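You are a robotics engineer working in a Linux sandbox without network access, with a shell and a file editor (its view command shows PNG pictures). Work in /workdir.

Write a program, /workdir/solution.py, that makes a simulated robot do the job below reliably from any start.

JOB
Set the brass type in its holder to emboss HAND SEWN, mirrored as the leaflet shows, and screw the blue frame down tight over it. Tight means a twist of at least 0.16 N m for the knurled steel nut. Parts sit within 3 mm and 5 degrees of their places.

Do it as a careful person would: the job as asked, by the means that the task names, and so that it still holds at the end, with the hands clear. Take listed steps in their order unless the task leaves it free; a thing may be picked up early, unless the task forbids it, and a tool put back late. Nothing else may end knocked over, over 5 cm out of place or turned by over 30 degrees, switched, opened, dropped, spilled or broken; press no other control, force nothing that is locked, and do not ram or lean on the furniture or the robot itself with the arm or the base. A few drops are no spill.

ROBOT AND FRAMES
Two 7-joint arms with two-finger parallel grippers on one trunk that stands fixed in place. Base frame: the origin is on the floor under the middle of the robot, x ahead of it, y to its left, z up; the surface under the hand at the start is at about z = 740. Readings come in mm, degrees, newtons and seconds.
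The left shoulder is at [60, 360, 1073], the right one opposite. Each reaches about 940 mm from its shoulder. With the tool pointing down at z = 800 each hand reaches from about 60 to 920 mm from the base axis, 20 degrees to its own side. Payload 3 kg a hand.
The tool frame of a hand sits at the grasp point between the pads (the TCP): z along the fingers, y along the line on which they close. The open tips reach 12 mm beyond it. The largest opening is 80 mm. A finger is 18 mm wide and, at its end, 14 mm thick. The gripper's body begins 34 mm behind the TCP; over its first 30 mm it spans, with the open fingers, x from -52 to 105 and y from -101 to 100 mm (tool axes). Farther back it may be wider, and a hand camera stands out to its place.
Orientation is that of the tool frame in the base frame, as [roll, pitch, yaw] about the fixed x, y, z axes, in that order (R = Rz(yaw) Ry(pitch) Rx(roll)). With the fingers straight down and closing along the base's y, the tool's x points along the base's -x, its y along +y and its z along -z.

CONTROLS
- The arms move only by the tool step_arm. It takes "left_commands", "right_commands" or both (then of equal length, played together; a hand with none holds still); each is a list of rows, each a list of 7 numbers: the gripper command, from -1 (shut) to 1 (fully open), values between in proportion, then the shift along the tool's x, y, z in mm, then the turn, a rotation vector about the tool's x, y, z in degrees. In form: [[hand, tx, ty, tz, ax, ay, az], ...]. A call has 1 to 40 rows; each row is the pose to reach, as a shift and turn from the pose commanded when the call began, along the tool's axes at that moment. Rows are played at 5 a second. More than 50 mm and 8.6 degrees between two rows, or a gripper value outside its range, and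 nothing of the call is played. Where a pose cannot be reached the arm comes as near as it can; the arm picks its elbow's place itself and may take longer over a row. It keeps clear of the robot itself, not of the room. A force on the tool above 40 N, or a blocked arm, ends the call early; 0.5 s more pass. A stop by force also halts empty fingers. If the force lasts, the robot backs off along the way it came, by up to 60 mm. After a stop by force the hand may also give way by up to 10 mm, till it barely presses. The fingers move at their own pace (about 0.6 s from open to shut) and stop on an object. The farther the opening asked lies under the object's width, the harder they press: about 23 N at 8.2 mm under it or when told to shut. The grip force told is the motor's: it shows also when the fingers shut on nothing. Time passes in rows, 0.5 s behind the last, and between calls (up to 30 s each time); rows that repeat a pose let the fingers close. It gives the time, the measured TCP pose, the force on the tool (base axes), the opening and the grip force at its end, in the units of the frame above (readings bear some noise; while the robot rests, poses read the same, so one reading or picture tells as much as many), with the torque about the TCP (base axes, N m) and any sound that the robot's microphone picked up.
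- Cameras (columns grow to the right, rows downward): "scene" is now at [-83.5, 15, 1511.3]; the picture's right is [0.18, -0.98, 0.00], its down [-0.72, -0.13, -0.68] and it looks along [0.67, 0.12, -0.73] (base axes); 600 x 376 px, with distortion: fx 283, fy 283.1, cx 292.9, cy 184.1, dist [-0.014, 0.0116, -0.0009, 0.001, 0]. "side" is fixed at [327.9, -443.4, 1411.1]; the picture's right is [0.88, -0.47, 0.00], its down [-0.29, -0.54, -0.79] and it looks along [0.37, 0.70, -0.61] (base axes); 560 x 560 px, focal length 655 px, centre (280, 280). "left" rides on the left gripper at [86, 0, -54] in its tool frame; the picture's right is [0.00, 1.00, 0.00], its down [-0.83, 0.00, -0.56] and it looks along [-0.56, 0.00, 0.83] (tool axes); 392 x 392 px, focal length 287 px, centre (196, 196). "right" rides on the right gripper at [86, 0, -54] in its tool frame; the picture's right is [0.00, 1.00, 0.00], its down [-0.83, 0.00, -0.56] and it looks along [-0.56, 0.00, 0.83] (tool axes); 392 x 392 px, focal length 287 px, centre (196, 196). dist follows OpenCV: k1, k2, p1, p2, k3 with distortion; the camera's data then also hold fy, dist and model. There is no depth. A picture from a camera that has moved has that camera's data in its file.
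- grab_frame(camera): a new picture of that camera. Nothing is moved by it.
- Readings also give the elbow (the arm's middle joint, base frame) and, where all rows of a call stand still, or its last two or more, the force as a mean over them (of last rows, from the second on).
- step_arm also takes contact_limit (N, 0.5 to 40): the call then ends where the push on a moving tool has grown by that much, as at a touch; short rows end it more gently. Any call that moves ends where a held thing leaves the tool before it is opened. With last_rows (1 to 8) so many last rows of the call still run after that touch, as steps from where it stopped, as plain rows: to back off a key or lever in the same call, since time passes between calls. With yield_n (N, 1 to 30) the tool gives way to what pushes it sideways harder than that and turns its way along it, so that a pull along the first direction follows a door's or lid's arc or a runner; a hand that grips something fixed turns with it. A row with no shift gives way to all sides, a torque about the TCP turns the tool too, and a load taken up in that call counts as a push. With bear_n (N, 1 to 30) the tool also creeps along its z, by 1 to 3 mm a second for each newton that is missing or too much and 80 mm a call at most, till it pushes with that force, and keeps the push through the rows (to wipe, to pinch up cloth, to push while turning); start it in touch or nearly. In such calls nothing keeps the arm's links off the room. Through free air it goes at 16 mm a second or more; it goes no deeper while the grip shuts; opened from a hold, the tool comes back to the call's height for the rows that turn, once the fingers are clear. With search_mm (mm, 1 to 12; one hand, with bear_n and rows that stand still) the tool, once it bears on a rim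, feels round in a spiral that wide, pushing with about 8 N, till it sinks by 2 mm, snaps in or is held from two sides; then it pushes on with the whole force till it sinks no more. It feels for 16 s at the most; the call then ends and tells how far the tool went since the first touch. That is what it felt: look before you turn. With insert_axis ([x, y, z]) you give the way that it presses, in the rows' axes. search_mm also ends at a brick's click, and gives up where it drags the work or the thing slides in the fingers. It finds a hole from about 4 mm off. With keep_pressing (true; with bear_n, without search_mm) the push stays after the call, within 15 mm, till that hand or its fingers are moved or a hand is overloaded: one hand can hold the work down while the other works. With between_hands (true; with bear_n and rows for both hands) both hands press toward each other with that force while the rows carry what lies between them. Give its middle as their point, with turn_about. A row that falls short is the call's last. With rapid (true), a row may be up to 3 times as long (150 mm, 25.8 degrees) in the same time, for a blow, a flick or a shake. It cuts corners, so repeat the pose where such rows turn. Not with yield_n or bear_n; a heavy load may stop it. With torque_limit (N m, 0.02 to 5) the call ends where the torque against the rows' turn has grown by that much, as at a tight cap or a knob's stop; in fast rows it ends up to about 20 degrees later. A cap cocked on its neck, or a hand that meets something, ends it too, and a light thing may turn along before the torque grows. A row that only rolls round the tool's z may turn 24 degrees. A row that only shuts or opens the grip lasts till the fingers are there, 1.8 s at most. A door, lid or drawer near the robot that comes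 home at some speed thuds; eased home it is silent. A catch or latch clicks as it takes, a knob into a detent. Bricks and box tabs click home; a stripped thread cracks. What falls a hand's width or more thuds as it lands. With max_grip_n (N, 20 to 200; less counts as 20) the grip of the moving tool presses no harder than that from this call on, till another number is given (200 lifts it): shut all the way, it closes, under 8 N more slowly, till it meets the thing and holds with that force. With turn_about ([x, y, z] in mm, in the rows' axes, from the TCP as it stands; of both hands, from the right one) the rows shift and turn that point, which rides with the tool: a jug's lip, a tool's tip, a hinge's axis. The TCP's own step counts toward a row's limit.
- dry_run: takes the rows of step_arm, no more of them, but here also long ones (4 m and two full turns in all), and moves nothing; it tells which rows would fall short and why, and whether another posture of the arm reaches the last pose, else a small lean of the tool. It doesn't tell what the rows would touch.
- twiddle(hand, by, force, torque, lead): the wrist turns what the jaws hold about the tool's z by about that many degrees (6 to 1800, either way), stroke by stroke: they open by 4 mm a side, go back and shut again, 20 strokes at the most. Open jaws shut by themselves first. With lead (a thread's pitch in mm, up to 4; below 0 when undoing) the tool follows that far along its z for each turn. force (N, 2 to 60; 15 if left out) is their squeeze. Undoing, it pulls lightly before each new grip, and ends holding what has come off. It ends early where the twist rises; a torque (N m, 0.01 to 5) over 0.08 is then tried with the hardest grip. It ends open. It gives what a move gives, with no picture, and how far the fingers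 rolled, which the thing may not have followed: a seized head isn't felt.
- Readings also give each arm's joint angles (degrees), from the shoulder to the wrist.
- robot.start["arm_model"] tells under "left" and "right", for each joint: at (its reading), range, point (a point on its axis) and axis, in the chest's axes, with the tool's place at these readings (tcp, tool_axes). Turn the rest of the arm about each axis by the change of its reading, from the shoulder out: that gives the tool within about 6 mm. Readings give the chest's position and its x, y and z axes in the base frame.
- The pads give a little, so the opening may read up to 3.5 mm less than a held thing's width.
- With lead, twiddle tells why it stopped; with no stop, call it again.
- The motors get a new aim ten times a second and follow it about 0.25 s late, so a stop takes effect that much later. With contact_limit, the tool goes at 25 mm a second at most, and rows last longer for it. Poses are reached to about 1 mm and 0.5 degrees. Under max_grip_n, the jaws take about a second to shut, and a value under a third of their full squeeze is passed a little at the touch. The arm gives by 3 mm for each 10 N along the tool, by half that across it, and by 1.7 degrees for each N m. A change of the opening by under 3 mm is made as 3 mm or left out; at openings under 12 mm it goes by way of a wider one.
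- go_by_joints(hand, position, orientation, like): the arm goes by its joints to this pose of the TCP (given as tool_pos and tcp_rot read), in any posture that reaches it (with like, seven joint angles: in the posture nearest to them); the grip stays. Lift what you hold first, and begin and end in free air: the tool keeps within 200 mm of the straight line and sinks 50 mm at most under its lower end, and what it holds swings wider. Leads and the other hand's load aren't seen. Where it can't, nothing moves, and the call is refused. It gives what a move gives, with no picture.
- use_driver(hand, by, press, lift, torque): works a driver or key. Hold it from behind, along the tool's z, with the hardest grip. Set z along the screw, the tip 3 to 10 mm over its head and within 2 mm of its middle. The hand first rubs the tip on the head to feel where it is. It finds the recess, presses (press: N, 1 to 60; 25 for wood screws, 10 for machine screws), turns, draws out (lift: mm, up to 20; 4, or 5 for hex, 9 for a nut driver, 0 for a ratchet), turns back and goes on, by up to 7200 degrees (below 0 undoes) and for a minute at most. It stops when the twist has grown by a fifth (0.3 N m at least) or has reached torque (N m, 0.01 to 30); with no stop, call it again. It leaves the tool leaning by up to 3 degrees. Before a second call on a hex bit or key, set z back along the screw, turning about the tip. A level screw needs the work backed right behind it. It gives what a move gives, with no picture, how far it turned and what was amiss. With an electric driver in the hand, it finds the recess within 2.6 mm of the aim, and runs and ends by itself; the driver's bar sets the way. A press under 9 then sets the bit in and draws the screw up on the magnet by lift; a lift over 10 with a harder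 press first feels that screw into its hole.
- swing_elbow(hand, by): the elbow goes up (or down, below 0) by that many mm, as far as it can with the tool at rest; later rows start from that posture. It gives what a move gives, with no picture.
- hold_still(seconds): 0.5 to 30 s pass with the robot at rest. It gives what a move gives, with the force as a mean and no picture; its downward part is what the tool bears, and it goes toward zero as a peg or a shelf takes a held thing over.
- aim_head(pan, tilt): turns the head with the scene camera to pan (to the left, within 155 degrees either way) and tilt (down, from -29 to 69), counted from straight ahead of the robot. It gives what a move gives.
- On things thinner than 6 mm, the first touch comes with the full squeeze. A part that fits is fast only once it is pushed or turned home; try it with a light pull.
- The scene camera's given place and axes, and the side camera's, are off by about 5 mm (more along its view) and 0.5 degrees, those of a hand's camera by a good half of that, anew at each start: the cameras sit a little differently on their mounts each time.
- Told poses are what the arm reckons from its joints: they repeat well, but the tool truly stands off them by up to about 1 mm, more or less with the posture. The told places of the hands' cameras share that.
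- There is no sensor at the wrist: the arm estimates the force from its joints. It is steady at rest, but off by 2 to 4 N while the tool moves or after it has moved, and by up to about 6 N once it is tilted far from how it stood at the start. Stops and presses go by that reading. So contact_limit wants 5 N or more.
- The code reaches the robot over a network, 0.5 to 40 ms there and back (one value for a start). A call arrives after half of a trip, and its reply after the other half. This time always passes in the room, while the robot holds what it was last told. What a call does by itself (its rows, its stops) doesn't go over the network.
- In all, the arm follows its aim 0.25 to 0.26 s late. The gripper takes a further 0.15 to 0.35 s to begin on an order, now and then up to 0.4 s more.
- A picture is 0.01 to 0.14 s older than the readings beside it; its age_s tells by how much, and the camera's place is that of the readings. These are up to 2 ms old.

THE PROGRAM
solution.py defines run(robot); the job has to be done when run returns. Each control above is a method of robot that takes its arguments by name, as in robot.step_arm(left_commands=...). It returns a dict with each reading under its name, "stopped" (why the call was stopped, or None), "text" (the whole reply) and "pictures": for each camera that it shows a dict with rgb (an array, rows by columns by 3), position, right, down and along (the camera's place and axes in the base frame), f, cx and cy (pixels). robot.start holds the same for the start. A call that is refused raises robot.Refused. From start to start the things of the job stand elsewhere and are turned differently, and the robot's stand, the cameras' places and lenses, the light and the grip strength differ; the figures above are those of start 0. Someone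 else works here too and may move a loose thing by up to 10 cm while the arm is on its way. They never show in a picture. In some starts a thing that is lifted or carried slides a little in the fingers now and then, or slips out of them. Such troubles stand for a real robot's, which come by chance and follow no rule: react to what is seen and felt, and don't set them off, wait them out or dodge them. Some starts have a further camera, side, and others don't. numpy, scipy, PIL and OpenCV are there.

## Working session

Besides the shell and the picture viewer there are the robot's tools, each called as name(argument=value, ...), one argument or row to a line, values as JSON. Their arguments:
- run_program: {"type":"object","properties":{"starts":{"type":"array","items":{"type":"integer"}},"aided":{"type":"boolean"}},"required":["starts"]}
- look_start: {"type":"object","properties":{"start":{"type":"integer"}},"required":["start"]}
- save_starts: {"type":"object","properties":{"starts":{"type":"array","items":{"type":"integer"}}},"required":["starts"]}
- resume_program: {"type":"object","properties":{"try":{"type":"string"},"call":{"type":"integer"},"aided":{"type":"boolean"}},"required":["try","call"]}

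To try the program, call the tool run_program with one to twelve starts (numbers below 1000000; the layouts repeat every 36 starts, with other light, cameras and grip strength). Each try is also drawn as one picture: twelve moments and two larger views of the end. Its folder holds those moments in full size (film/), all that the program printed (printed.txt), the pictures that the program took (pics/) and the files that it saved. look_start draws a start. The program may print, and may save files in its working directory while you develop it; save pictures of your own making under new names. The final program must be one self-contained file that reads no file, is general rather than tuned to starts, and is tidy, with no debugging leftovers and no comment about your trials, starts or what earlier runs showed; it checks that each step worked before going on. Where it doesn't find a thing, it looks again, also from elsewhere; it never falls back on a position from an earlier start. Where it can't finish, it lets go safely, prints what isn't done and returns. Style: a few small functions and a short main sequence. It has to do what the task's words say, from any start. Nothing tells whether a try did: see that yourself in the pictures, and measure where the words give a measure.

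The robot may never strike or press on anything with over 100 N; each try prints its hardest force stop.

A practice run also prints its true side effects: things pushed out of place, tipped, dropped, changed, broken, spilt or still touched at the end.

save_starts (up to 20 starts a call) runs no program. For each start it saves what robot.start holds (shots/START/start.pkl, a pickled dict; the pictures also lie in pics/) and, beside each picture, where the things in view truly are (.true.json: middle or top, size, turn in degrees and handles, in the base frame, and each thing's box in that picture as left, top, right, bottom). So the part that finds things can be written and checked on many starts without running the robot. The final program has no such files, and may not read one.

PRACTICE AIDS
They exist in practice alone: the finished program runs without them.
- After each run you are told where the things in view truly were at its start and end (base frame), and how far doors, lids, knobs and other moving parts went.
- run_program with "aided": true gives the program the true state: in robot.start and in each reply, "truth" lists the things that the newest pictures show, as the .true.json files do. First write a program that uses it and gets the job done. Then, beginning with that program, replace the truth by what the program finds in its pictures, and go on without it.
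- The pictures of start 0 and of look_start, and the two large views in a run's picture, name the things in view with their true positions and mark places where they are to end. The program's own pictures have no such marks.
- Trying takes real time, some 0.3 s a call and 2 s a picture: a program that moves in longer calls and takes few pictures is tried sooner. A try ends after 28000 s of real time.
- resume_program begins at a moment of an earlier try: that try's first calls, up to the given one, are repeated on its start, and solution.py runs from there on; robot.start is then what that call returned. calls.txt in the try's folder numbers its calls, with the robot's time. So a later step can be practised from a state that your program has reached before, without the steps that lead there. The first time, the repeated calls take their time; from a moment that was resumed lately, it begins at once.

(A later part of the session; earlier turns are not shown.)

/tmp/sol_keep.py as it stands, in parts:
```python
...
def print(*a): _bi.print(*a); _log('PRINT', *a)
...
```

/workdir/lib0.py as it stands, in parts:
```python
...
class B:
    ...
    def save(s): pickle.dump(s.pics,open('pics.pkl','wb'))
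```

View /workdir/v43.png

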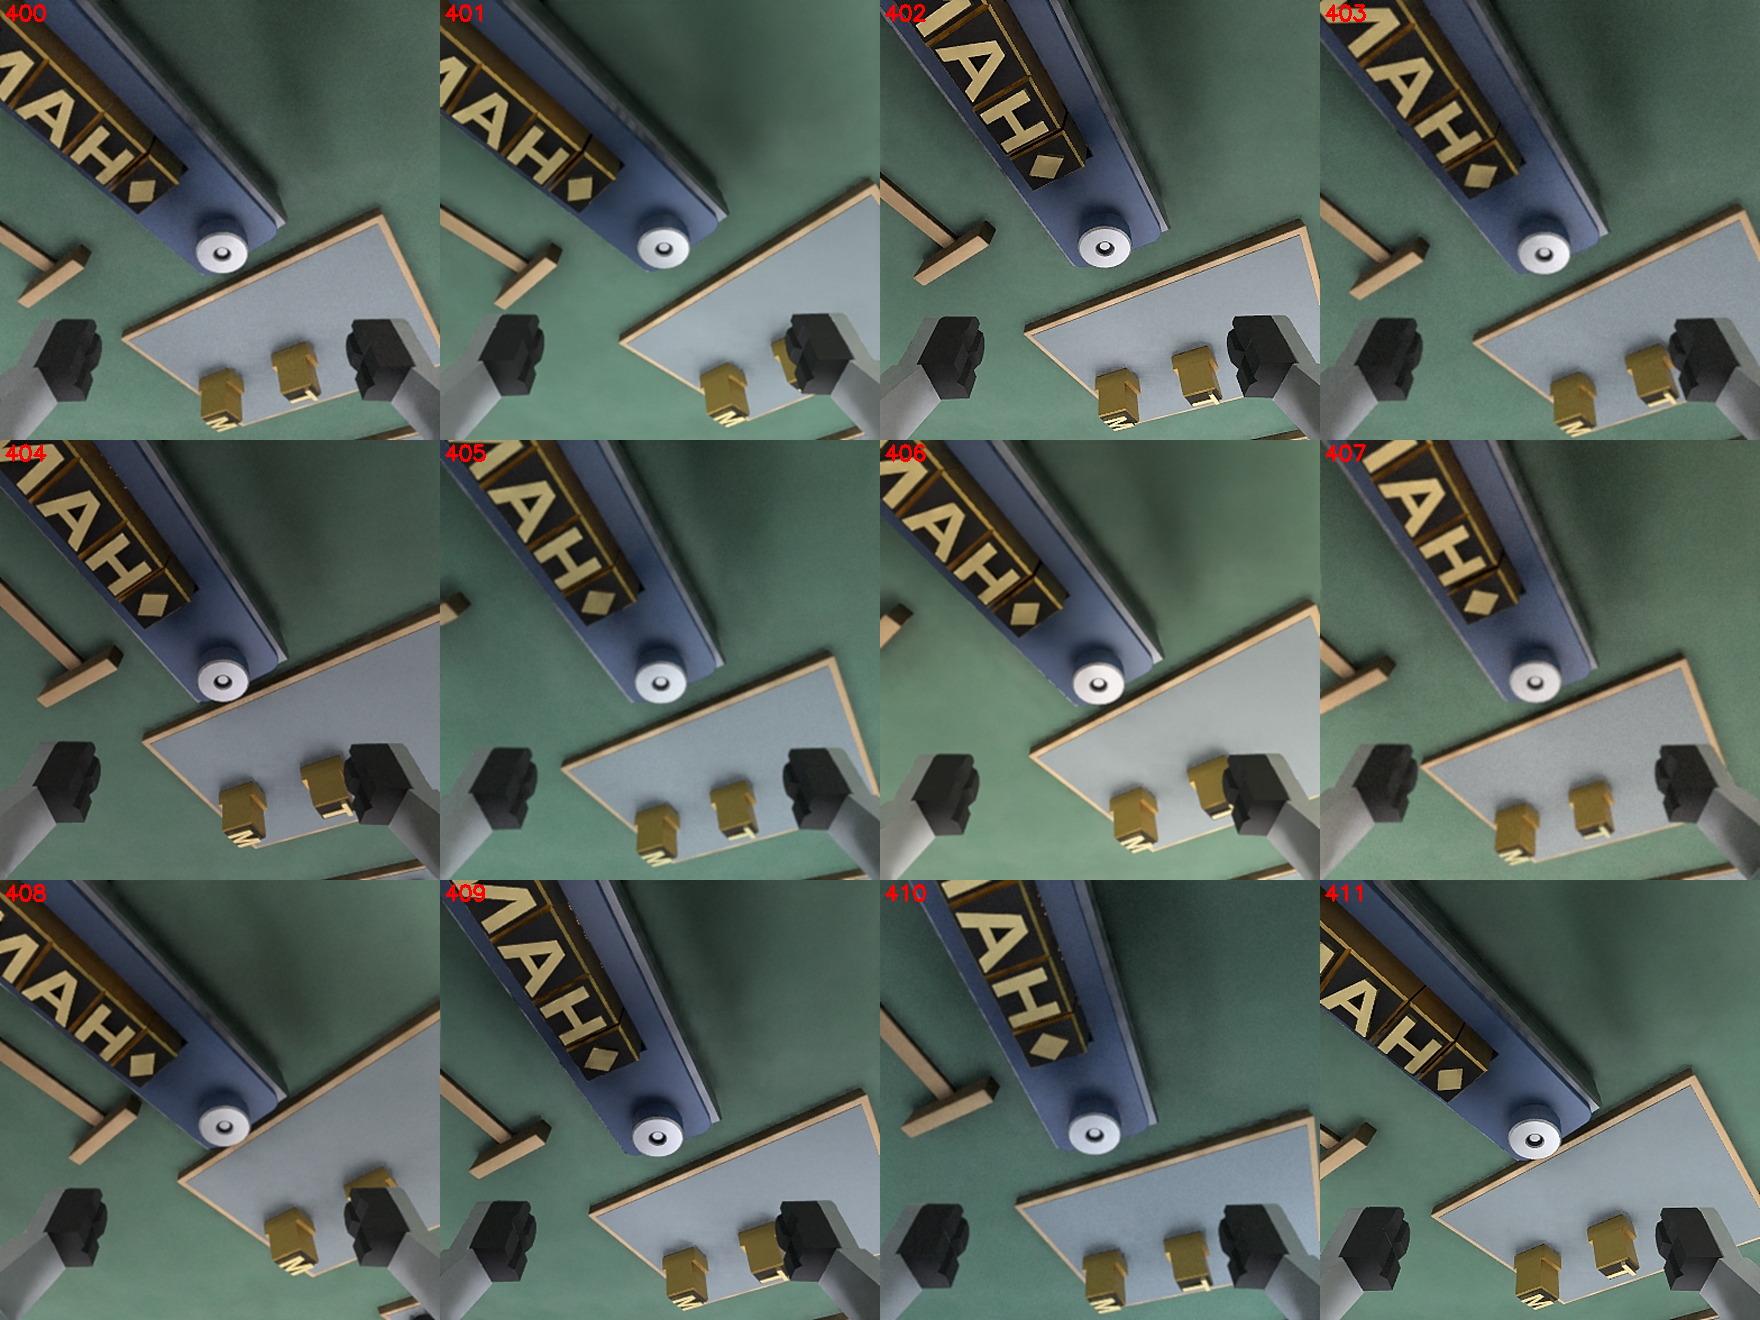

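```bash
cd /workdir && python3 - <<'E'
import cv2,numpy as np
ims=[cv2.rotate(cv2.resize(cv2.imread(f),(640,640),interpolation=cv2.INTER_CUBIC),cv2.ROTATE_180) for f in ('runs/059_start405/pics/812_left.png','runs/060_start400/pics/707_left.png')]
cv2.imwrite('v44.png',np.hstack(ims))
E
cmp solution.py runs/058_start400/solution.py && echo final
```

```text
final
```

View /workdir/v44.png

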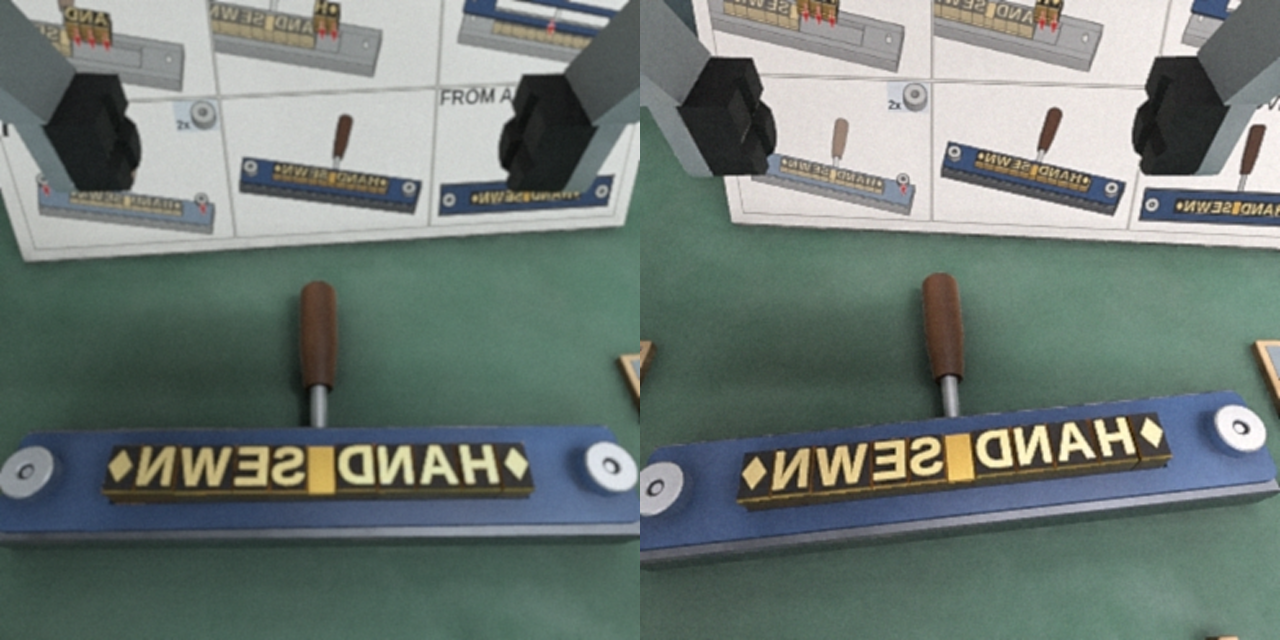

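run_program(
  starts=[420,421,422,423,424,425,426,427,428,429,430,431],
)

```text
start 420: the program ran to its end; ended at 1023 s after 611 calls; force stops 0; side effects: none; picture: runs/061_start420/film.png
truly, at the start (base frame, mm): type holder middle [645.0, 156.0, 758.0], turned -84.0 degrees; diamond type block middle [520.0, 470.0, 764.0], turned -119.0 degrees; letter n type block middle [508.0, 559.0, 756.0], turned -161.0 degrees; letter w type block middle [595.0, 467.0, 764.0], turned -150.0 degrees; letter e type block middle [593.0, -215.0, 756.0], turned -1.0 degrees; letter s type block middle [835.0, 322.0, 756.0], turned 156.0 degrees; blank space block middle [415.0, 315.0, 753.0], turned 97.0 degrees; letter d type block middle [352.0, -164.0, 756.0], turned -8.0 degrees; letter n type block middle [369.0, 282.0, 756.0], turned 74.0 degrees; letter a type block middle [644.0, -137.0, 764.0], turned 81.0 degrees; letter h type block middle [390.0, 228.0, 756.0], turned 97.0 degrees; diamond type block middle [433.0, -23.0, 756.0], turned -145.0 degrees; blue clamp frame middle [515.0, 150.0, 756.0], turned -90.0 degrees; knurled steel nut middle [722.0, -201.0, 745.0], turned 121.0 degrees; knurled steel nut middle [529.0, -37.0, 753.0], turned 136.0 degrees; letter b type block middle [545.0, 405.0, 764.0], turned -90.0 degrees
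truly, at the end (base frame, mm): type holder middle [644.0, 155.0, 758.0], turned -84.0 degrees; diamond type block middle [606.0, 67.0, 768.0], turned -83.0 degrees; letter n type block middle [601.0, 118.0, 768.0], turned 96.0 degrees; letter w type block middle [592.0, 199.0, 768.0], turned -84.0 degrees; letter e type block middle [594.0, 179.0, 768.0], turned -84.0 degrees; letter s type block middle [596.0, 163.0, 768.0], turned -84.0 degrees; blank space block middle [597.0, 149.0, 765.0], turned 96.0 degrees; letter d type block middle [599.0, 135.0, 768.0], turned -84.0 degrees; letter n type block middle [590.0, 220.0, 768.0], turned 96.0 degrees; letter a type block middle [602.0, 100.0, 768.0], turned -84.0 degrees; letter h type block middle [604.0, 82.0, 768.0], turned 96.0 degrees; diamond type block middle [588.0, 235.0, 768.0], turned -84.0 degrees; blue clamp frame middle [598.0, 150.0, 765.0], turned -84.0 degrees; knurled steel nut middle [611.0, 23.0, 773.0], turned -174.0 degrees; knurled steel nut middle [584.0, 278.0, 773.0], turned -111.0 degrees; bare handle rod middle [565.0, -570.0, 860.0], turned -90.0 degrees
Setting right: the N slipped out of the fingers

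start 421: the program ran to its end; ended at 935 s after 582 calls; force stops 0; side effects: none; picture: runs/061_start421/film.png
truly, at the start (base frame, mm): type holder middle [647.0, 290.0, 758.0], turned -86.0 degrees; diamond type block middle [368.0, 427.0, 756.0], turned -146.0 degrees; letter n type block middle [727.0, 609.0, 764.0], turned 145.0 degrees; letter w type block middle [612.0, 517.0, 764.0], turned -80.0 degrees; letter e type block middle [482.0, 111.0, 756.0], turned -124.0 degrees; letter s type block middle [435.0, 435.0, 756.0], turned -27.0 degrees; blank space block middle [812.0, 533.0, 753.0], turned 176.0 degrees; letter d type block middle [691.0, -25.0, 764.0], turned -45.0 degrees; letter n type block middle [479.0, 559.0, 756.0], turned -30.0 degrees; letter a type block middle [370.0, 127.0, 756.0], turned 12.0 degrees; letter h type block middle [396.0, 513.0, 756.0], turned -100.0 degrees; diamond type block middle [519.0, -83.0, 756.0], turned -3.0 degrees; blue clamp frame middle [509.0, 291.0, 756.0], turned -90.0 degrees; knurled steel nut middle [363.0, 299.0, 745.0], turned -5.0 degrees; knurled steel nut middle [456.0, 67.0, 745.0], turned 157.0 degrees; letter b type block middle [577.0, 563.0, 764.0], turned -90.0 degrees
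truly, at the end (base frame, mm): type holder middle [647.0, 290.0, 758.0], turned -86.0 degrees; diamond type block middle [593.0, 371.0, 768.0], turned 94.0 degrees; letter n type block middle [602.0, 254.0, 768.0], turned 94.0 degrees; letter w type block middle [596.0, 335.0, 768.0], turned -86.0 degrees; letter e type block middle [597.0, 315.0, 768.0], turned -86.0 degrees; letter s type block middle [598.0, 299.0, 768.0], turned -86.0 degrees; blank space block middle [599.0, 285.0, 765.0], turned 94.0 degrees; letter d type block middle [600.0, 271.0, 768.0], turned -86.0 degrees; letter n type block middle [594.0, 356.0, 768.0], turned -86.0 degrees; letter a type block middle [603.0, 236.0, 768.0], turned -86.0 degrees; letter h type block middle [604.0, 218.0, 768.0], turned -86.0 degrees; diamond type block middle [606.0, 201.0, 768.0], turned -86.0 degrees; blue clamp frame middle [599.0, 287.0, 765.0], turned -86.0 degrees; knurled steel nut middle [590.0, 414.0, 773.0], turned 81.0 degrees; knurled steel nut middle [609.0, 158.0, 773.0], turned -114.0 degrees; bare handle rod middle [565.0, -420.0, 860.0], turned -90.0 degrees

start 422: the program ran to its end; ended at 1202 s after 717 calls; force stops 0; side effects: none; picture: runs/061_start422/film.png
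truly, at the start (base frame, mm): type holder middle [637.0, 95.0, 758.0], turned -92.0 degrees; diamond type block middle [570.0, 284.0, 764.0], turned 111.0 degrees; letter n type block middle [787.0, 264.0, 756.0], turned -17.0 degrees; letter w type block middle [836.0, 311.0, 756.0], turned 87.0 degrees; letter e type block middle [762.0, -123.0, 756.0], turned 34.0 degrees; letter s type block middle [399.0, 163.0, 756.0], turned -179.0 degrees; blank space block middle [727.0, 351.0, 753.0], turned 113.0 degrees; letter d type block middle [657.0, -85.0, 764.0], turned 143.0 degrees; letter n type block middle [579.0, 458.0, 756.0], turned -149.0 degrees; letter a type block middle [639.0, -260.0, 749.0], turned 110.0 degrees; letter h type block middle [599.0, 336.0, 764.0], turned -88.0 degrees; diamond type block middle [396.0, -102.0, 756.0], turned -13.0 degrees; blue clamp frame middle [504.0, 90.0, 756.0], turned -93.0 degrees; knurled steel nut middle [737.0, -207.0, 745.0], turned -47.0 degrees; knurled steel nut middle [548.0, -105.0, 753.0], turned -113.0 degrees; letter m type block middle [545.0, -155.0, 764.0], turned -90.0 degrees
truly, at the end (base frame, mm): type holder middle [637.0, 94.0, 758.0], turned -92.0 degrees; diamond type block middle [593.0, 182.0, 768.0], turned 88.0 degrees; letter n type block middle [588.0, 64.0, 768.0], turned 88.0 degrees; letter w type block middle [591.0, 146.0, 768.0], turned -92.0 degrees; letter e type block middle [591.0, 125.0, 768.0], turned -92.0 degrees; letter s type block middle [590.0, 110.0, 768.0], turned -92.0 degrees; blank space block middle [589.0, 96.0, 765.0], turned 88.0 degrees; letter d type block middle [588.0, 81.0, 768.0], turned -92.0 degrees; letter n type block middle [592.0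, 166.0, 768.0], turned 88.0 degrees; letter a type block middle [587.0, 46.0, 768.0], turned -92.0 degrees; letter h type block middle [586.0, 28.0, 768.0], turned -92.0 degrees; diamond type block middle [586.0, 11.0, 768.0], turned -92.0 degrees; blue clamp frame middle [590.0, 96.0, 765.0], turned -92.0 degrees; knurled steel nut middle [584.0, -32.0, 773.0], turned -98.0 degrees; knurled steel nut middle [595.0, 225.0, 773.0], turned -7.0 degrees; bare handle rod middle [565.0, -620.0, 860.0], turned -90.0 degrees
Setting right: the W slipped out of the fingers

start 423: the program ran to its end; ended at 989 s after 612 calls; force stops 0; side effects: none; picture: runs/061_start423/film.png
truly, at the start (base frame, mm): type holder middle [638.0, 256.0, 758.0], turned -91.0 degrees; diamond type block middle [459.0, 619.0, 756.0], turned 146.0 degrees; letter n type block middle [668.0, 559.0, 764.0], turned -123.0 degrees; letter w type block middle [652.0, 431.0, 764.0], turned 2.0 degrees; letter e type block middle [542.0, -126.0, 756.0], turned -143.0 degrees; letter s type block middle [740.0, 451.0, 756.0], turned -60.0 degrees; blank space block middle [619.0, 551.0, 761.0], turned 146.0 degrees; letter d type block middle [602.0, 69.0, 764.0], turned -50.0 degrees; letter n type block middle [786.0, 497.0, 756.0], turned 56.0 degrees; letter a type block middle [472.0, -125.0, 756.0], turned -9.0 degrees; letter h type block middle [351.0, 484.0, 756.0], turned 70.0 degrees; diamond type block middle [388.0, 168.0, 756.0], turned 16.0 degrees; blue clamp frame middle [499.0, 260.0, 756.0], turned -89.0 degrees; knurled steel nut middle [635.0, -117.0, 745.0], turned -94.0 degrees; knurled steel nut middle [729.0, -60.0, 745.0], turned 68.0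 degrees; letter t type block middle [592.0, 6.0, 764.0], turned -92.0 degrees
truly, at the end (base frame, mm): type holder middle [637.0, 256.0, 758.0], turned -91.0 degrees; diamond type block middle [589.0, 171.0, 768.0], turned 90.0 degrees; letter n type block middle [590.0, 326.0, 768.0], turned 90.0 degrees; letter w type block middle [590.0, 306.0, 768.0], turned -90.0 degrees; letter e type block middle [590.0, 285.0, 768.0], turned -90.0 degrees; letter s type block middle [590.0, 270.0, 768.0], turned -90.0 degrees; blank space block middle [590.0, 256.0, 765.0], turned 90.0 degrees; letter d type block middle [590.0, 241.0, 768.0], turned -90.0 degrees; letter n type block middle [590.0, 224.0, 768.0], turned -90.0 degrees; letter a type block middle [589.0, 206.0, 768.0], turned -90.0 degrees; letter h type block middle [589.0, 188.0, 768.0], turned 90.0 degrees; diamond type block middle [591.0, 342.0, 768.0], turned 90.0 degrees; blue clamp frame middle [590.0, 256.0, 765.0], turned -90.0 degrees; knurled steel nut middle [589.0, 128.0, 773.0], turned 15.0 degrees; knurled steel nut middle [591.0, 385.0, 773.0], turned -174.0 degrees; bare handle rod middle [565.0, -470.0, 860.0], turned -90.0 degrees

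start 424: the program ran to its end; ended at 1063 s after 647 calls; force stops 0; side effects: none; picture: runs/061_start424/film.png
truly, at the start (base frame, mm): type holder middle [680.0, 145.0, 758.0], turned -86.0 degrees; diamond type block middle [524.0, 505.0, 756.0], turned 125.0 degrees; letter n type block middle [541.0, 426.0, 764.0], turned -97.0 degrees; letter w type block middle [549.0, 348.0, 764.0], turned 22.0 degrees; letter e type block middle [485.0, -160.0, 748.0], turned -7.0 degrees; letter s type block middle [437.0, 233.0, 756.0], turned 75.0 degrees; blank space block middle [679.0, 466.0, 761.0], turned 141.0 degrees; letter d type block middle [547.0, -44.0, 764.0], turned -29.0 degrees; letter n type block middle [347.0, 274.0, 756.0], turned 7.0 degrees; letter a type block middle [742.0, -89.0, 756.0], turned -157.0 degrees; letter h type block middle [768.0, 471.0, 756.0], turned 93.0 degrees; diamond type block middle [420.0, -99.0, 756.0], turned -100.0 degrees; blue clamp frame middle [511.0, 149.0, 756.0], turned -90.0 degrees; knurled steel nut middle [417.0, 170.0, 745.0], turned -75.0 degrees; knurled steel nut middle [672.0, -144.0, 753.0], turned 78.0 degrees; letter t type block middle [605.0, -105.0, 764.0], turned -90.0 degrees
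truly, at the end (base frame, mm): type holder middle [679.0, 145.0, 758.0], turned -86.0 degrees; diamond type block middle [637.0, 58.0, 768.0], turned 94.0 degrees; letter n type block middle [626.0, 212.0, 768.0], turned -86.0 degrees; letter w type block middle [628.0, 191.0, 768.0], turned -86.0 degrees; letter e type block middle [629.0, 171.0, 768.0], turned -86.0 degrees; letter s type block middle [630.0, 155.0, 768.0], turned -86.0 degrees; blank space block middle [631.0, 141.0, 765.0], turned 94.0 degrees; letter d type block middle [632.0, 126.0, 768.0], turned -86.0 degrees; letter n type block middle [633.0, 109.0, 768.0], turned -86.0 degrees; letter a type block middle [635.0, 92.0, 768.0], turned -86.0 degrees; letter h type block middle [636.0, 74.0, 768.0], turned 94.0 degrees; diamond type block middle [625.0, 227.0, 768.0], turned -86.0 degrees; blue clamp frame middle [631.0, 142.0, 765.0], turned -86.0 degrees; knurled steel nut middle [623.0, 270.0, 773.0], turned 25.0 degrees; knurled steel nut middle [640.0, 14.0, 773.0], turned 177.0 degrees; bare handle rod middle [565.0, -570.0, 860.0], turned -90.0 degrees

start 425: the program ran to its end; ended at 1206 s after 785 calls; force stops 0; side effects: none; picture: runs/061_start425/film.png
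truly, at the start (base frame, mm): type holder middle [711.0, 139.0, 758.0], turned 92.0 degrees; diamond type block middle [593.0, 592.0, 756.0], turned 105.0 degrees; letter n type block middle [688.0, 500.0, 764.0], turned -146.0 degrees; letter w type block middle [585.0, 493.0, 764.0], turned -96.0 degrees; letter e type block middle [462.0, 159.0, 756.0], turned 38.0 degrees; letter s type block middle [404.0, 224.0, 756.0], turned -69.0 degrees; blank space block middle [448.0, 108.0, 753.0], turned -2.0 degrees; letter d type block middle [382.0, -65.0, 756.0], turned 78.0 degrees; letter n type block middle [705.0, 450.0, 764.0], turned 110.0 degrees; letter a type block middle [683.0, -82.0, 764.0], turned -32.0 degrees; letter h type block middle [792.0, 379.0, 756.0], turned 161.0 degrees; diamond type block middle [561.0, -35.0, 756.0], turned -124.0 degrees; blue clamp frame middle [578.0, 143.0, 756.0], turned -89.0 degrees; knurled steel nut middle [438.0, -159.0, 745.0], turned -32.0 degrees; knurled steel nut middle [853.0, -124.0, 745.0], turned 111.0 degrees; letter m type block middle [635.0, -155.0, 764.0], turned -80.0 degrees
truly, at the end (base frame, mm): type holder middle [710.0, 139.0, 758.0], turned 92.0 degrees; diamond type block middle [755.0, 225.0, 768.0], turned 92.0 degrees; letter n type block middle [756.0, 172.0, 768.0], turned 92.0 degrees; letter w type block middle [758.0, 91.0, 768.0], turned 92.0 degrees; letter e type block middle [758.0, 111.0, 768.0], turned 92.0 degrees; letter s type block middle [757.0, 127.0, 768.0], turned 92.0 degrees; blank space block middle [757.0, 141.0, 765.0], turned -88.0 degrees; letter d type block middle [757.0, 155.0, 768.0], turned 92.0 degrees; letter n type block middle [759.0, 70.0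, 768.0], turned 92.0 degrees; letter a type block middle [755.0, 190.0, 768.0], turned 92.0 degrees; letter h type block middle [755.0, 208.0, 768.0], turned 92.0 degrees; diamond type block middle [759.0, 55.0, 768.0], turned -88.0 degrees; blue clamp frame middle [757.0, 140.0, 765.0], turned -88.0 degrees; knurled steel nut middle [761.0, 12.0, 773.0], turned 90.0 degrees; knurled steel nut middle [753.0, 268.0, 773.0], turned 127.0 degrees; bare handle rod middle [615.0, -570.0, 860.0], turned -90.0 degrees

start 426: the program ran to its end; ended at 1074 s after 617 calls; force stops 0; side effects: none; picture: runs/061_start426/film.png
truly, at the start (base frame, mm): type holder middle [637.0, 102.0, 758.0], turned -92.0 degrees; diamond type block middle [644.0, 298.0, 764.0], turned -162.0 degrees; letter n type block middle [451.0, 280.0, 756.0], turned -104.0 degrees; letter w type block middle [572.0, 496.0, 756.0], turned 110.0 degrees; letter e type block middle [534.0, -111.0, 764.0], turned -99.0 degrees; letter s type block middle [750.0, 163.0, 756.0], turned -99.0 degrees; blank space block middle [502.0, 310.0, 757.0], turned 115.0 degrees; letter d type block middle [549.0, -289.0, 756.0], turned -41.0 degrees; letter n type block middle [379.0, 355.0, 756.0], turned 79.0 degrees; letter a type block middle [586.0, -114.0, 764.0], turned 120.0 degrees; letter h type block middle [730.0, 486.0, 756.0], turned 59.0 degrees; diamond type block middle [761.0, -271.0, 756.0], turned 114.0 degrees; blue clamp frame middle [510.0, 82.0, 756.0], turned -94.0 degrees; knurled steel nut middle [408.0, 166.0, 745.0], turned 88.0 degrees; knurled steel nut middle [698.0, -223.0, 745.0], turned 75.0 degrees; letter b type block middle [545.0, 355.0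, 764.0], turned -90.0 degrees
truly, at the end (base frame, mm): type holder middle [637.0, 102.0, 758.0], turned -92.0 degrees; diamond type block middle [593.0, 189.0, 768.0], turned 88.0 degrees; letter n type block middle [592.0, 173.0, 768.0], turned -92.0 degrees; letter w type block middle [592.0, 153.0, 768.0], turned -92.0 degrees; letter e type block middle [591.0, 132.0, 768.0], turned -92.0 degrees; letter s type block middle [590.0, 117.0, 768.0], turned -92.0 degrees; blank space block middle [590.0, 103.0, 765.0], turned 88.0 degrees; letter d type block middle [589.0, 88.0, 768.0], turned -92.0 degrees; letter n type block middle [589.0, 71.0, 768.0], turned 88.0 degrees; letter a type block middle [589.0, 53.0, 768.0], turned -92.0 degrees; letter h type block middle [588.0, 35.0, 768.0], turned 89.0 degrees; diamond type block middle [587.0, 19.0, 768.0], turned -91.0 degrees; blue clamp frame middle [590.0, 103.0, 765.0], turned -91.0 degrees; knurled steel nut middle [594.0, 232.0, 773.0], turned 178.0 degrees; knurled steel nut middle [586.0, -25.0, 773.0], turned 35.0 degrees; bare handle rod middle [565.0, -620.0, 860.0], turned -90.0 degrees

start 427: the program ran to its end; ended at 989 s after 585 calls; force stops 0; side effects: none; picture: runs/061_start427/film.png
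truly, at the start (base frame, mm): type holder middle [641.0, 201.0, 758.0], turned -90.0 degrees; diamond type block middle [432.0, 508.0, 756.0], turned -154.0 degrees; letter n type block middle [518.0, 508.0, 764.0], turned -29.0 degrees; letter w type block middle [396.0, 219.0, 756.0], turned 14.0 degrees; letter e type block middle [447.0, 118.0, 756.0], turned 112.0 degrees; letter s type block middle [651.0, 466.0, 764.0], turned 137.0 degrees; blank space block middle [418.0, 284.0, 753.0], turned 15.0 degrees; letter d type block middle [351.0, -23.0, 756.0], turned 62.0 degrees; letter n type block middle [597.0, 489.0, 764.0], turned 10.0 degrees; letter a type block middle [634.0, -7.0, 764.0], turned -103.0 degrees; letter h type block middle [397.0, 108.0, 756.0], turned -87.0 degrees; diamond type block middle [513.0, -157.0, 764.0], turned 97.0 degrees; blue clamp frame middle [515.0, 200.0, 756.0], turned -90.0 degrees; knurled steel nut middle [674.0, -1.0, 753.0], turned -99.0 degrees; knurled steel nut middle [807.0, -90.0, 745.0], turned 48.0 degrees; letter t type block middle [593.0, -77.0, 764.0], turned -84.0 degrees
truly, at the end (base frame, mm): type holder middle [641.0, 201.0, 758.0], turned -90.0 degrees; diamond type block middle [593.0, 287.0, 768.0], turned 90.0 degrees; letter n type block middle [593.0, 169.0, 768.0], turned -90.0 degrees; letter w type block middle [593.0, 251.0, 768.0], turned -90.0 degrees; letter e type block middle [594.0, 230.0, 768.0], turned -90.0 degrees; letter s type block middle [594.0, 215.0, 768.0], turned -90.0 degrees; blank space block middle [593.0, 201.0, 765.0], turned -90.0 degrees; letter d type block middle [593.0, 186.0, 768.0], turned -90.0 degrees; letter n type block middle [593.0, 271.0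, 768.0], turned -90.0 degrees; letter a type block middle [593.0, 151.0, 768.0], turned -90.0 degrees; letter h type block middle [594.0, 133.0, 768.0], turned -90.0 degrees; diamond type block middle [594.0, 117.0, 768.0], turned 90.0 degrees; blue clamp frame middle [593.0, 201.0, 765.0], turned -90.0 degrees; knurled steel nut middle [593.0, 330.0, 773.0], turned 0.0 degrees; knurled steel nut middle [593.0, 73.0, 773.0], turned 71.0 degrees; bare handle rod middle [565.0, -520.0, 860.0], turned -90.0 degrees

start 428: the program ran to its end; ended at 992 s after 589 calls; force stops 0; side effects: none; picture: runs/061_start428/film.png
truly, at the start (base frame, mm): type holder middle [678.0, 242.0, 758.0], turned -87.0 degrees; diamond type block middle [415.0, 269.0, 756.0], turned -113.0 degrees; letter n type block middle [472.0, 469.0, 756.0], turned -56.0 degrees; letter w type block middle [677.0, 525.0, 764.0], turned 60.0 degrees; letter e type block middle [755.0, -44.0, 756.0], turned -127.0 degrees; letter s type block middle [609.0, 487.0, 764.0], turned -77.0 degrees; blank space block middle [743.0, 516.0, 753.0], turned 148.0 degrees; letter d type block middle [393.0, 199.0, 756.0], turned -66.0 degrees; letter n type block middle [490.0, 196.0, 756.0], turned -11.0 degrees; letter a type block middle [780.0, -124.0, 756.0], turned -129.0 degrees; letter h type block middle [766.0, 425.0, 756.0], turned 134.0 degrees; diamond type block middle [555.0, -76.0, 764.0], turned -20.0 degrees; blue clamp frame middle [546.0, 262.0, 756.0], turned -89.0 degrees; knurled steel nut middle [378.0, 89.0, 745.0], turned -140.0 degrees; knurled steel nut middle [548.0, -150.0, 745.0], turned 11.0 degrees; letter m type block middle [545.0, -5.0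, 764.0], turned -90.0 degrees
truly, at the end (base frame, mm): type holder middle [678.0, 241.0, 758.0], turned -87.0 degrees; diamond type block middle [626.0, 324.0, 768.0], turned -87.0 degrees; letter n type block middle [632.0, 207.0, 768.0], turned -87.0 degrees; letter w type block middle [628.0, 288.0, 768.0], turned -87.0 degrees; letter e type block middle [629.0, 268.0, 768.0], turned -87.0 degrees; letter s type block middle [630.0, 252.0, 768.0], turned -87.0 degrees; blank space block middle [631.0, 238.0, 765.0], turned 93.0 degrees; letter d type block middle [631.0, 224.0, 768.0], turned -87.0 degrees; letter n type block middle [627.0, 309.0, 768.0], turned -87.0 degrees; letter a type block middle [633.0, 189.0, 768.0], turned -87.0 degrees; letter h type block middle [634.0, 171.0, 768.0], turned -87.0 degrees; diamond type block middle [635.0, 155.0, 768.0], turned -87.0 degrees; blue clamp frame middle [631.0, 240.0, 765.0], turned -87.0 degrees; knurled steel nut middle [624.0, 367.0, 773.0], turned -16.0 degrees; knurled steel nut middle [637.0, 111.0, 773.0], turned 115.0 degrees; bare handle rod middle [565.0, -470.0, 860.0], turned -90.0 degrees

start 429: the program ran to its end; ended at 905 s after 538 calls; force stops 0; side effects: none; picture: runs/061_start429/film.png
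truly, at the start (base frame, mm): type holder middle [413.0, 183.0, 758.0], turned 85.0 degrees; diamond type block middle [796.0, 280.0, 756.0], turned 158.0 degrees; letter n type block middle [636.0, 309.0, 756.0], turned -21.0 degrees; letter w type block middle [803.0, 532.0, 756.0], turned -77.0 degrees; letter e type block middle [755.0, 179.0, 756.0], turned 134.0 degrees; letter s type block middle [713.0, 630.0, 756.0], turned 49.0 degrees; blank space block middle [684.0, 304.0, 753.0], turned -9.0 degrees; letter d type block middle [628.0, 187.0, 756.0], turned -27.0 degrees; letter n type block middle [478.0, 473.0, 756.0], turned -140.0 degrees; letter a type block middle [457.0, 7.0, 756.0], turned -86.0 degrees; letter h type block middle [733.0, 267.0, 756.0], turned 15.0 degrees; diamond type block middle [561.0, 49.0, 756.0], turned 101.0 degrees; blue clamp frame middle [556.0, 221.0, 756.0], turned -94.0 degrees; knurled steel nut middle [642.0, -31.0, 753.0], turned 12.0 degrees; knurled steel nut middle [806.0, 141.0, 745.0], turned 35.0 degrees; letter m type block middle [656.0, 26.0, 764.0], turned -93.0 degrees
truly, at the end (base frame, mm): type holder middle [412.0, 183.0, 758.0], turned 85.0 degrees; diamond type block middle [467.0, 263.0, 768.0], turned 85.0 degrees; letter n type block middle [453.0, 109.0, 768.0], turned -95.0 degrees; letter w type block middle [455.0, 130.0, 768.0], turned 85.0 degrees; letter e type block middle [457.0, 150.0, 768.0], turned 85.0 degrees; letter s type block middle [458.0, 165.0, 768.0], turned 85.0 degrees; blank space block middle [459.0, 179.0, 765.0], turned -95.0 degrees; letter d type block middle [461.0, 194.0, 768.0], turned 85.0 degrees; letter n type block middle [462.0, 211.0, 768.0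], turned 85.0 degrees; letter a type block middle [464.0, 229.0, 768.0], turned 85.0 degrees; letter h type block middle [465.0, 247.0, 768.0], turned -95.0 degrees; diamond type block middle [452.0, 94.0, 768.0], turned 85.0 degrees; blue clamp frame middle [460.0, 178.0, 765.0], turned -95.0 degrees; knurled steel nut middle [448.0, 51.0, 773.0], turned 83.0 degrees; knurled steel nut middle [470.0, 307.0, 773.0], turned 77.0 degrees; bare handle rod middle [615.0, -470.0, 860.0], turned -90.0 degrees

start 430: the program ran to its end; ended at 1016 s after 601 calls; force stops 0; side effects: none; picture: runs/061_start430/film.png
truly, at the start (base frame, mm): type holder middle [732.0, 136.0, 758.0], turned -93.0 degrees; diamond type block middle [769.0, 352.0, 756.0], turned 16.0 degrees; letter n type block middle [654.0, 566.0, 756.0], turned 15.0 degrees; letter w type block middle [490.0, 107.0, 756.0], turned 47.0 degrees; letter e type block middle [583.0, -67.0, 764.0], turned 89.0 degrees; letter s type block middle [578.0, 511.0, 748.0], turned 45.0 degrees; blank space block middle [402.0, 267.0, 753.0], turned -43.0 degrees; letter d type block middle [665.0, -59.0, 764.0], turned -150.0 degrees; letter n type block middle [816.0, 406.0, 756.0], turned 87.0 degrees; letter a type block middle [430.0, 183.0, 756.0], turned 151.0 degrees; letter h type block middle [812.0, 349.0, 756.0], turned -83.0 degrees; diamond type block middle [786.0, -92.0, 756.0], turned -156.0 degrees; blue clamp frame middle [580.0, 166.0, 756.0], turned -89.0 degrees; knurled steel nut middle [494.0, -8.0, 745.0], turned -72.0 degrees; knurled steel nut middle [511.0, -85.0, 745.0], turned -177.0 degrees; letter m type block middle [595.0, -105.0, 764.0], turned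 -90.0 degrees
truly, at the end (base frame, mm): type holder middle [731.0, 136.0, 758.0], turned -92.0 degrees; diamond type block middle [687.0, 223.0, 768.0], turned -92.0 degrees; letter n type block middle [682.0, 105.0, 768.0], turned -92.0 degrees; letter w type block middle [686.0, 187.0, 768.0], turned -92.0 degrees; letter e type block middle [685.0, 167.0, 768.0], turned -92.0 degrees; letter s type block middle [684.0, 151.0, 768.0], turned -92.0 degrees; blank space block middle [684.0, 137.0, 765.0], turned -92.0 degrees; letter d type block middle [683.0, 122.0, 768.0], turned -92.0 degrees; letter n type block middle [687.0, 208.0, 768.0], turned 88.0 degrees; letter a type block middle [681.0, 87.0, 768.0], turned -92.0 degrees; letter h type block middle [681.0, 69.0, 768.0], turned -92.0 degrees; diamond type block middle [680.0, 52.0, 768.0], turned 88.0 degrees; blue clamp frame middle [684.0, 137.0, 765.0], turned -92.0 degrees; knurled steel nut middle [689.0, 266.0, 773.0], turned 46.0 degrees; knurled steel nut middle [678.0, 9.0, 773.0], turned -83.0 degrees; bare handle rod middle [615.0, -570.0, 860.0], turned -90.0 degrees

start 431: the program ran to its end; ended at 1077 s after 627 calls; force stops 0; side effects: none; picture: runs/061_start431/film.png
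truly, at the start (base frame, mm): type holder middle [671.0, 148.0, 758.0], turned -90.0 degrees; diamond type block middle [738.0, 323.0, 756.0], turned 26.0 degrees; letter n type block middle [670.0, 381.0, 764.0], turned 77.0 degrees; letter w type block middle [435.0, 466.0, 756.0], turned 68.0 degrees; letter e type block middle [709.0, -208.0, 756.0], turned -35.0 degrees; letter s type block middle [759.0, 467.0, 756.0], turned -141.0 degrees; blank space block middle [643.0, 549.0, 753.0], turned -52.0 degrees; letter d type block middle [375.0, 2.0, 756.0], turned -173.0 degrees; letter n type block middle [399.0, 286.0, 756.0], turned 71.0 degrees; letter a type block middle [443.0, 169.0, 756.0], turned 132.0 degrees; letter h type block middle [430.0, 414.0, 756.0], turned -86.0 degrees; diamond type block middle [767.0, -51.0, 756.0], turned 42.0 degrees; blue clamp frame middle [547.0, 160.0, 756.0], turned -91.0 degrees; knurled steel nut middle [554.0, -161.0, 753.0], turned 178.0 degrees; knurled steel nut middle [703.0, -117.0, 753.0], turned -73.0 degrees; letter b type block middle [545.0, 405.0, 764.0], turned -90.0 degrees
truly, at the end (base frame, mm): type holder middle [671.0, 148.0, 758.0], turned -90.0 degrees; diamond type block middle [624.0, 233.0, 768.0], turned -90.0 degrees; letter n type block middle [624.0, 218.0, 768.0], turned 90.0 degrees; letter w type block middle [624.0, 197.0, 768.0], turned -90.0 degrees; letter e type block middle [624.0, 177.0, 768.0], turned -90.0 degrees; letter s type block middle [624.0, 161.0, 768.0], turned -90.0 degrees; blank space block middle [624.0, 147.0, 765.0], turned -90.0 degrees; letter d type block middle [624.0, 133.0, 768.0], turned -90.0 degrees; letter n type block middle [624.0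, 116.0, 768.0], turned 90.0 degrees; letter a type block middle [624.0, 98.0, 768.0], turned -90.0 degrees; letter h type block middle [624.0, 80.0, 768.0], turned -90.0 degrees; diamond type block middle [624.0, 63.0, 768.0], turned -90.0 degrees; blue clamp frame middle [624.0, 147.0, 765.0], turned -90.0 degrees; knurled steel nut middle [624.0, 276.0, 773.0], turned 28.0 degrees; knurled steel nut middle [623.0, 20.0, 773.0], turned -141.0 degrees; bare handle rod middle [565.0, -570.0, 860.0], turned -90.0 degrees
Setting right: the nut sits aslant in the fingers
```

```bash
cd /workdir && cmp solution.py final_solution.py && cmp solution.py runs/061_start420/solution.py && echo same; python3 - <<'E'
import glob
from PIL import Image, ImageDraw
ds=sorted(glob.glob('runs/061_start*'))
W=Image.new('RGB',(392*4,392*3))
for i,d in enumerate(ds):
    p=sorted(glob.glob(d+'/pics/*_left.png'))[-1]
    im=Image.open(p).convert('RGB'); ImageDraw.Draw(im).text((4,4),d[-3:],fill=(255,0,0))
    W.paste(im,((i%4)*392,(i//4)*392))
W.save('v45.png'); print(len(ds))
E
for d in runs/061_start*; do echo "$d: $(tail -n 1 $d/printed.txt)"; done
```

```text
same
12
runs/061_start420: Setting right: the N slipped out of the fingers
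runs/061_start421: 
runs/061_start422: Setting right: the W slipped out of the fingers
runs/061_start423: 
runs/061_start424: 
runs/061_start425: 
runs/061_start426: 
runs/061_start427: 
runs/061_start428: 
runs/061_start429: 
runs/061_start430: 
runs/061_start431: Setting right: the nut sits aslant in the fingers
```

View /workdir/v45.png

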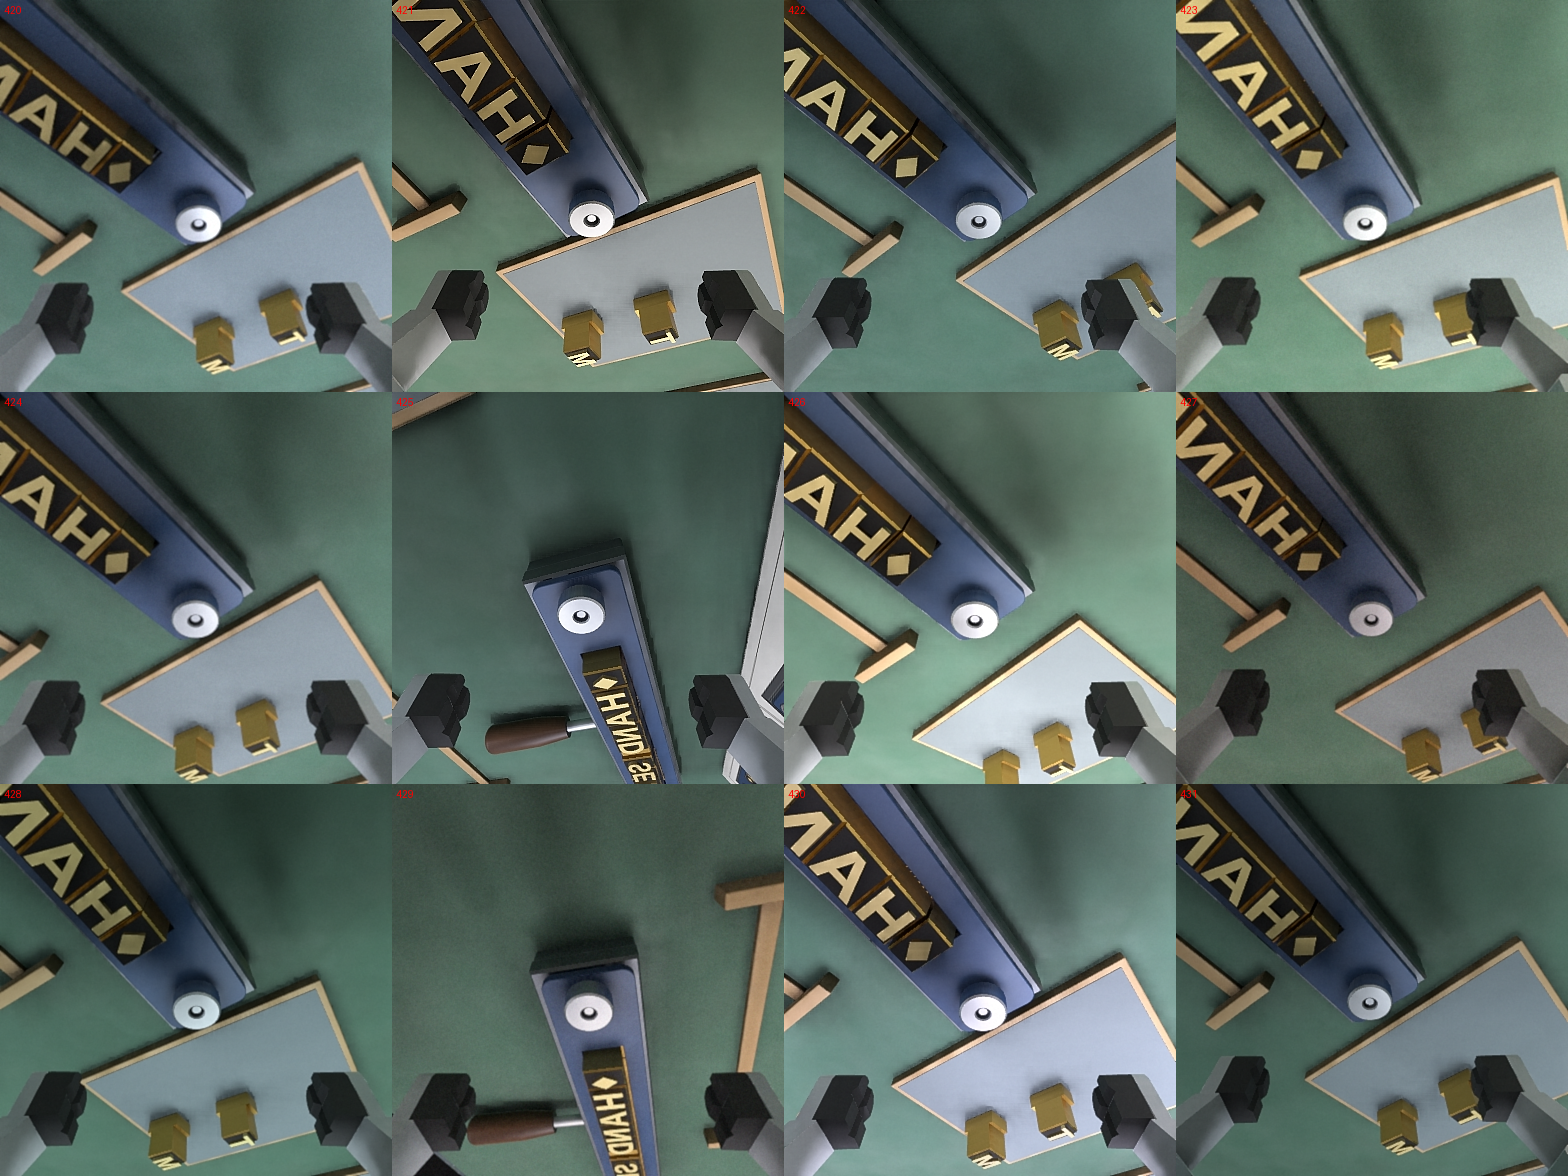

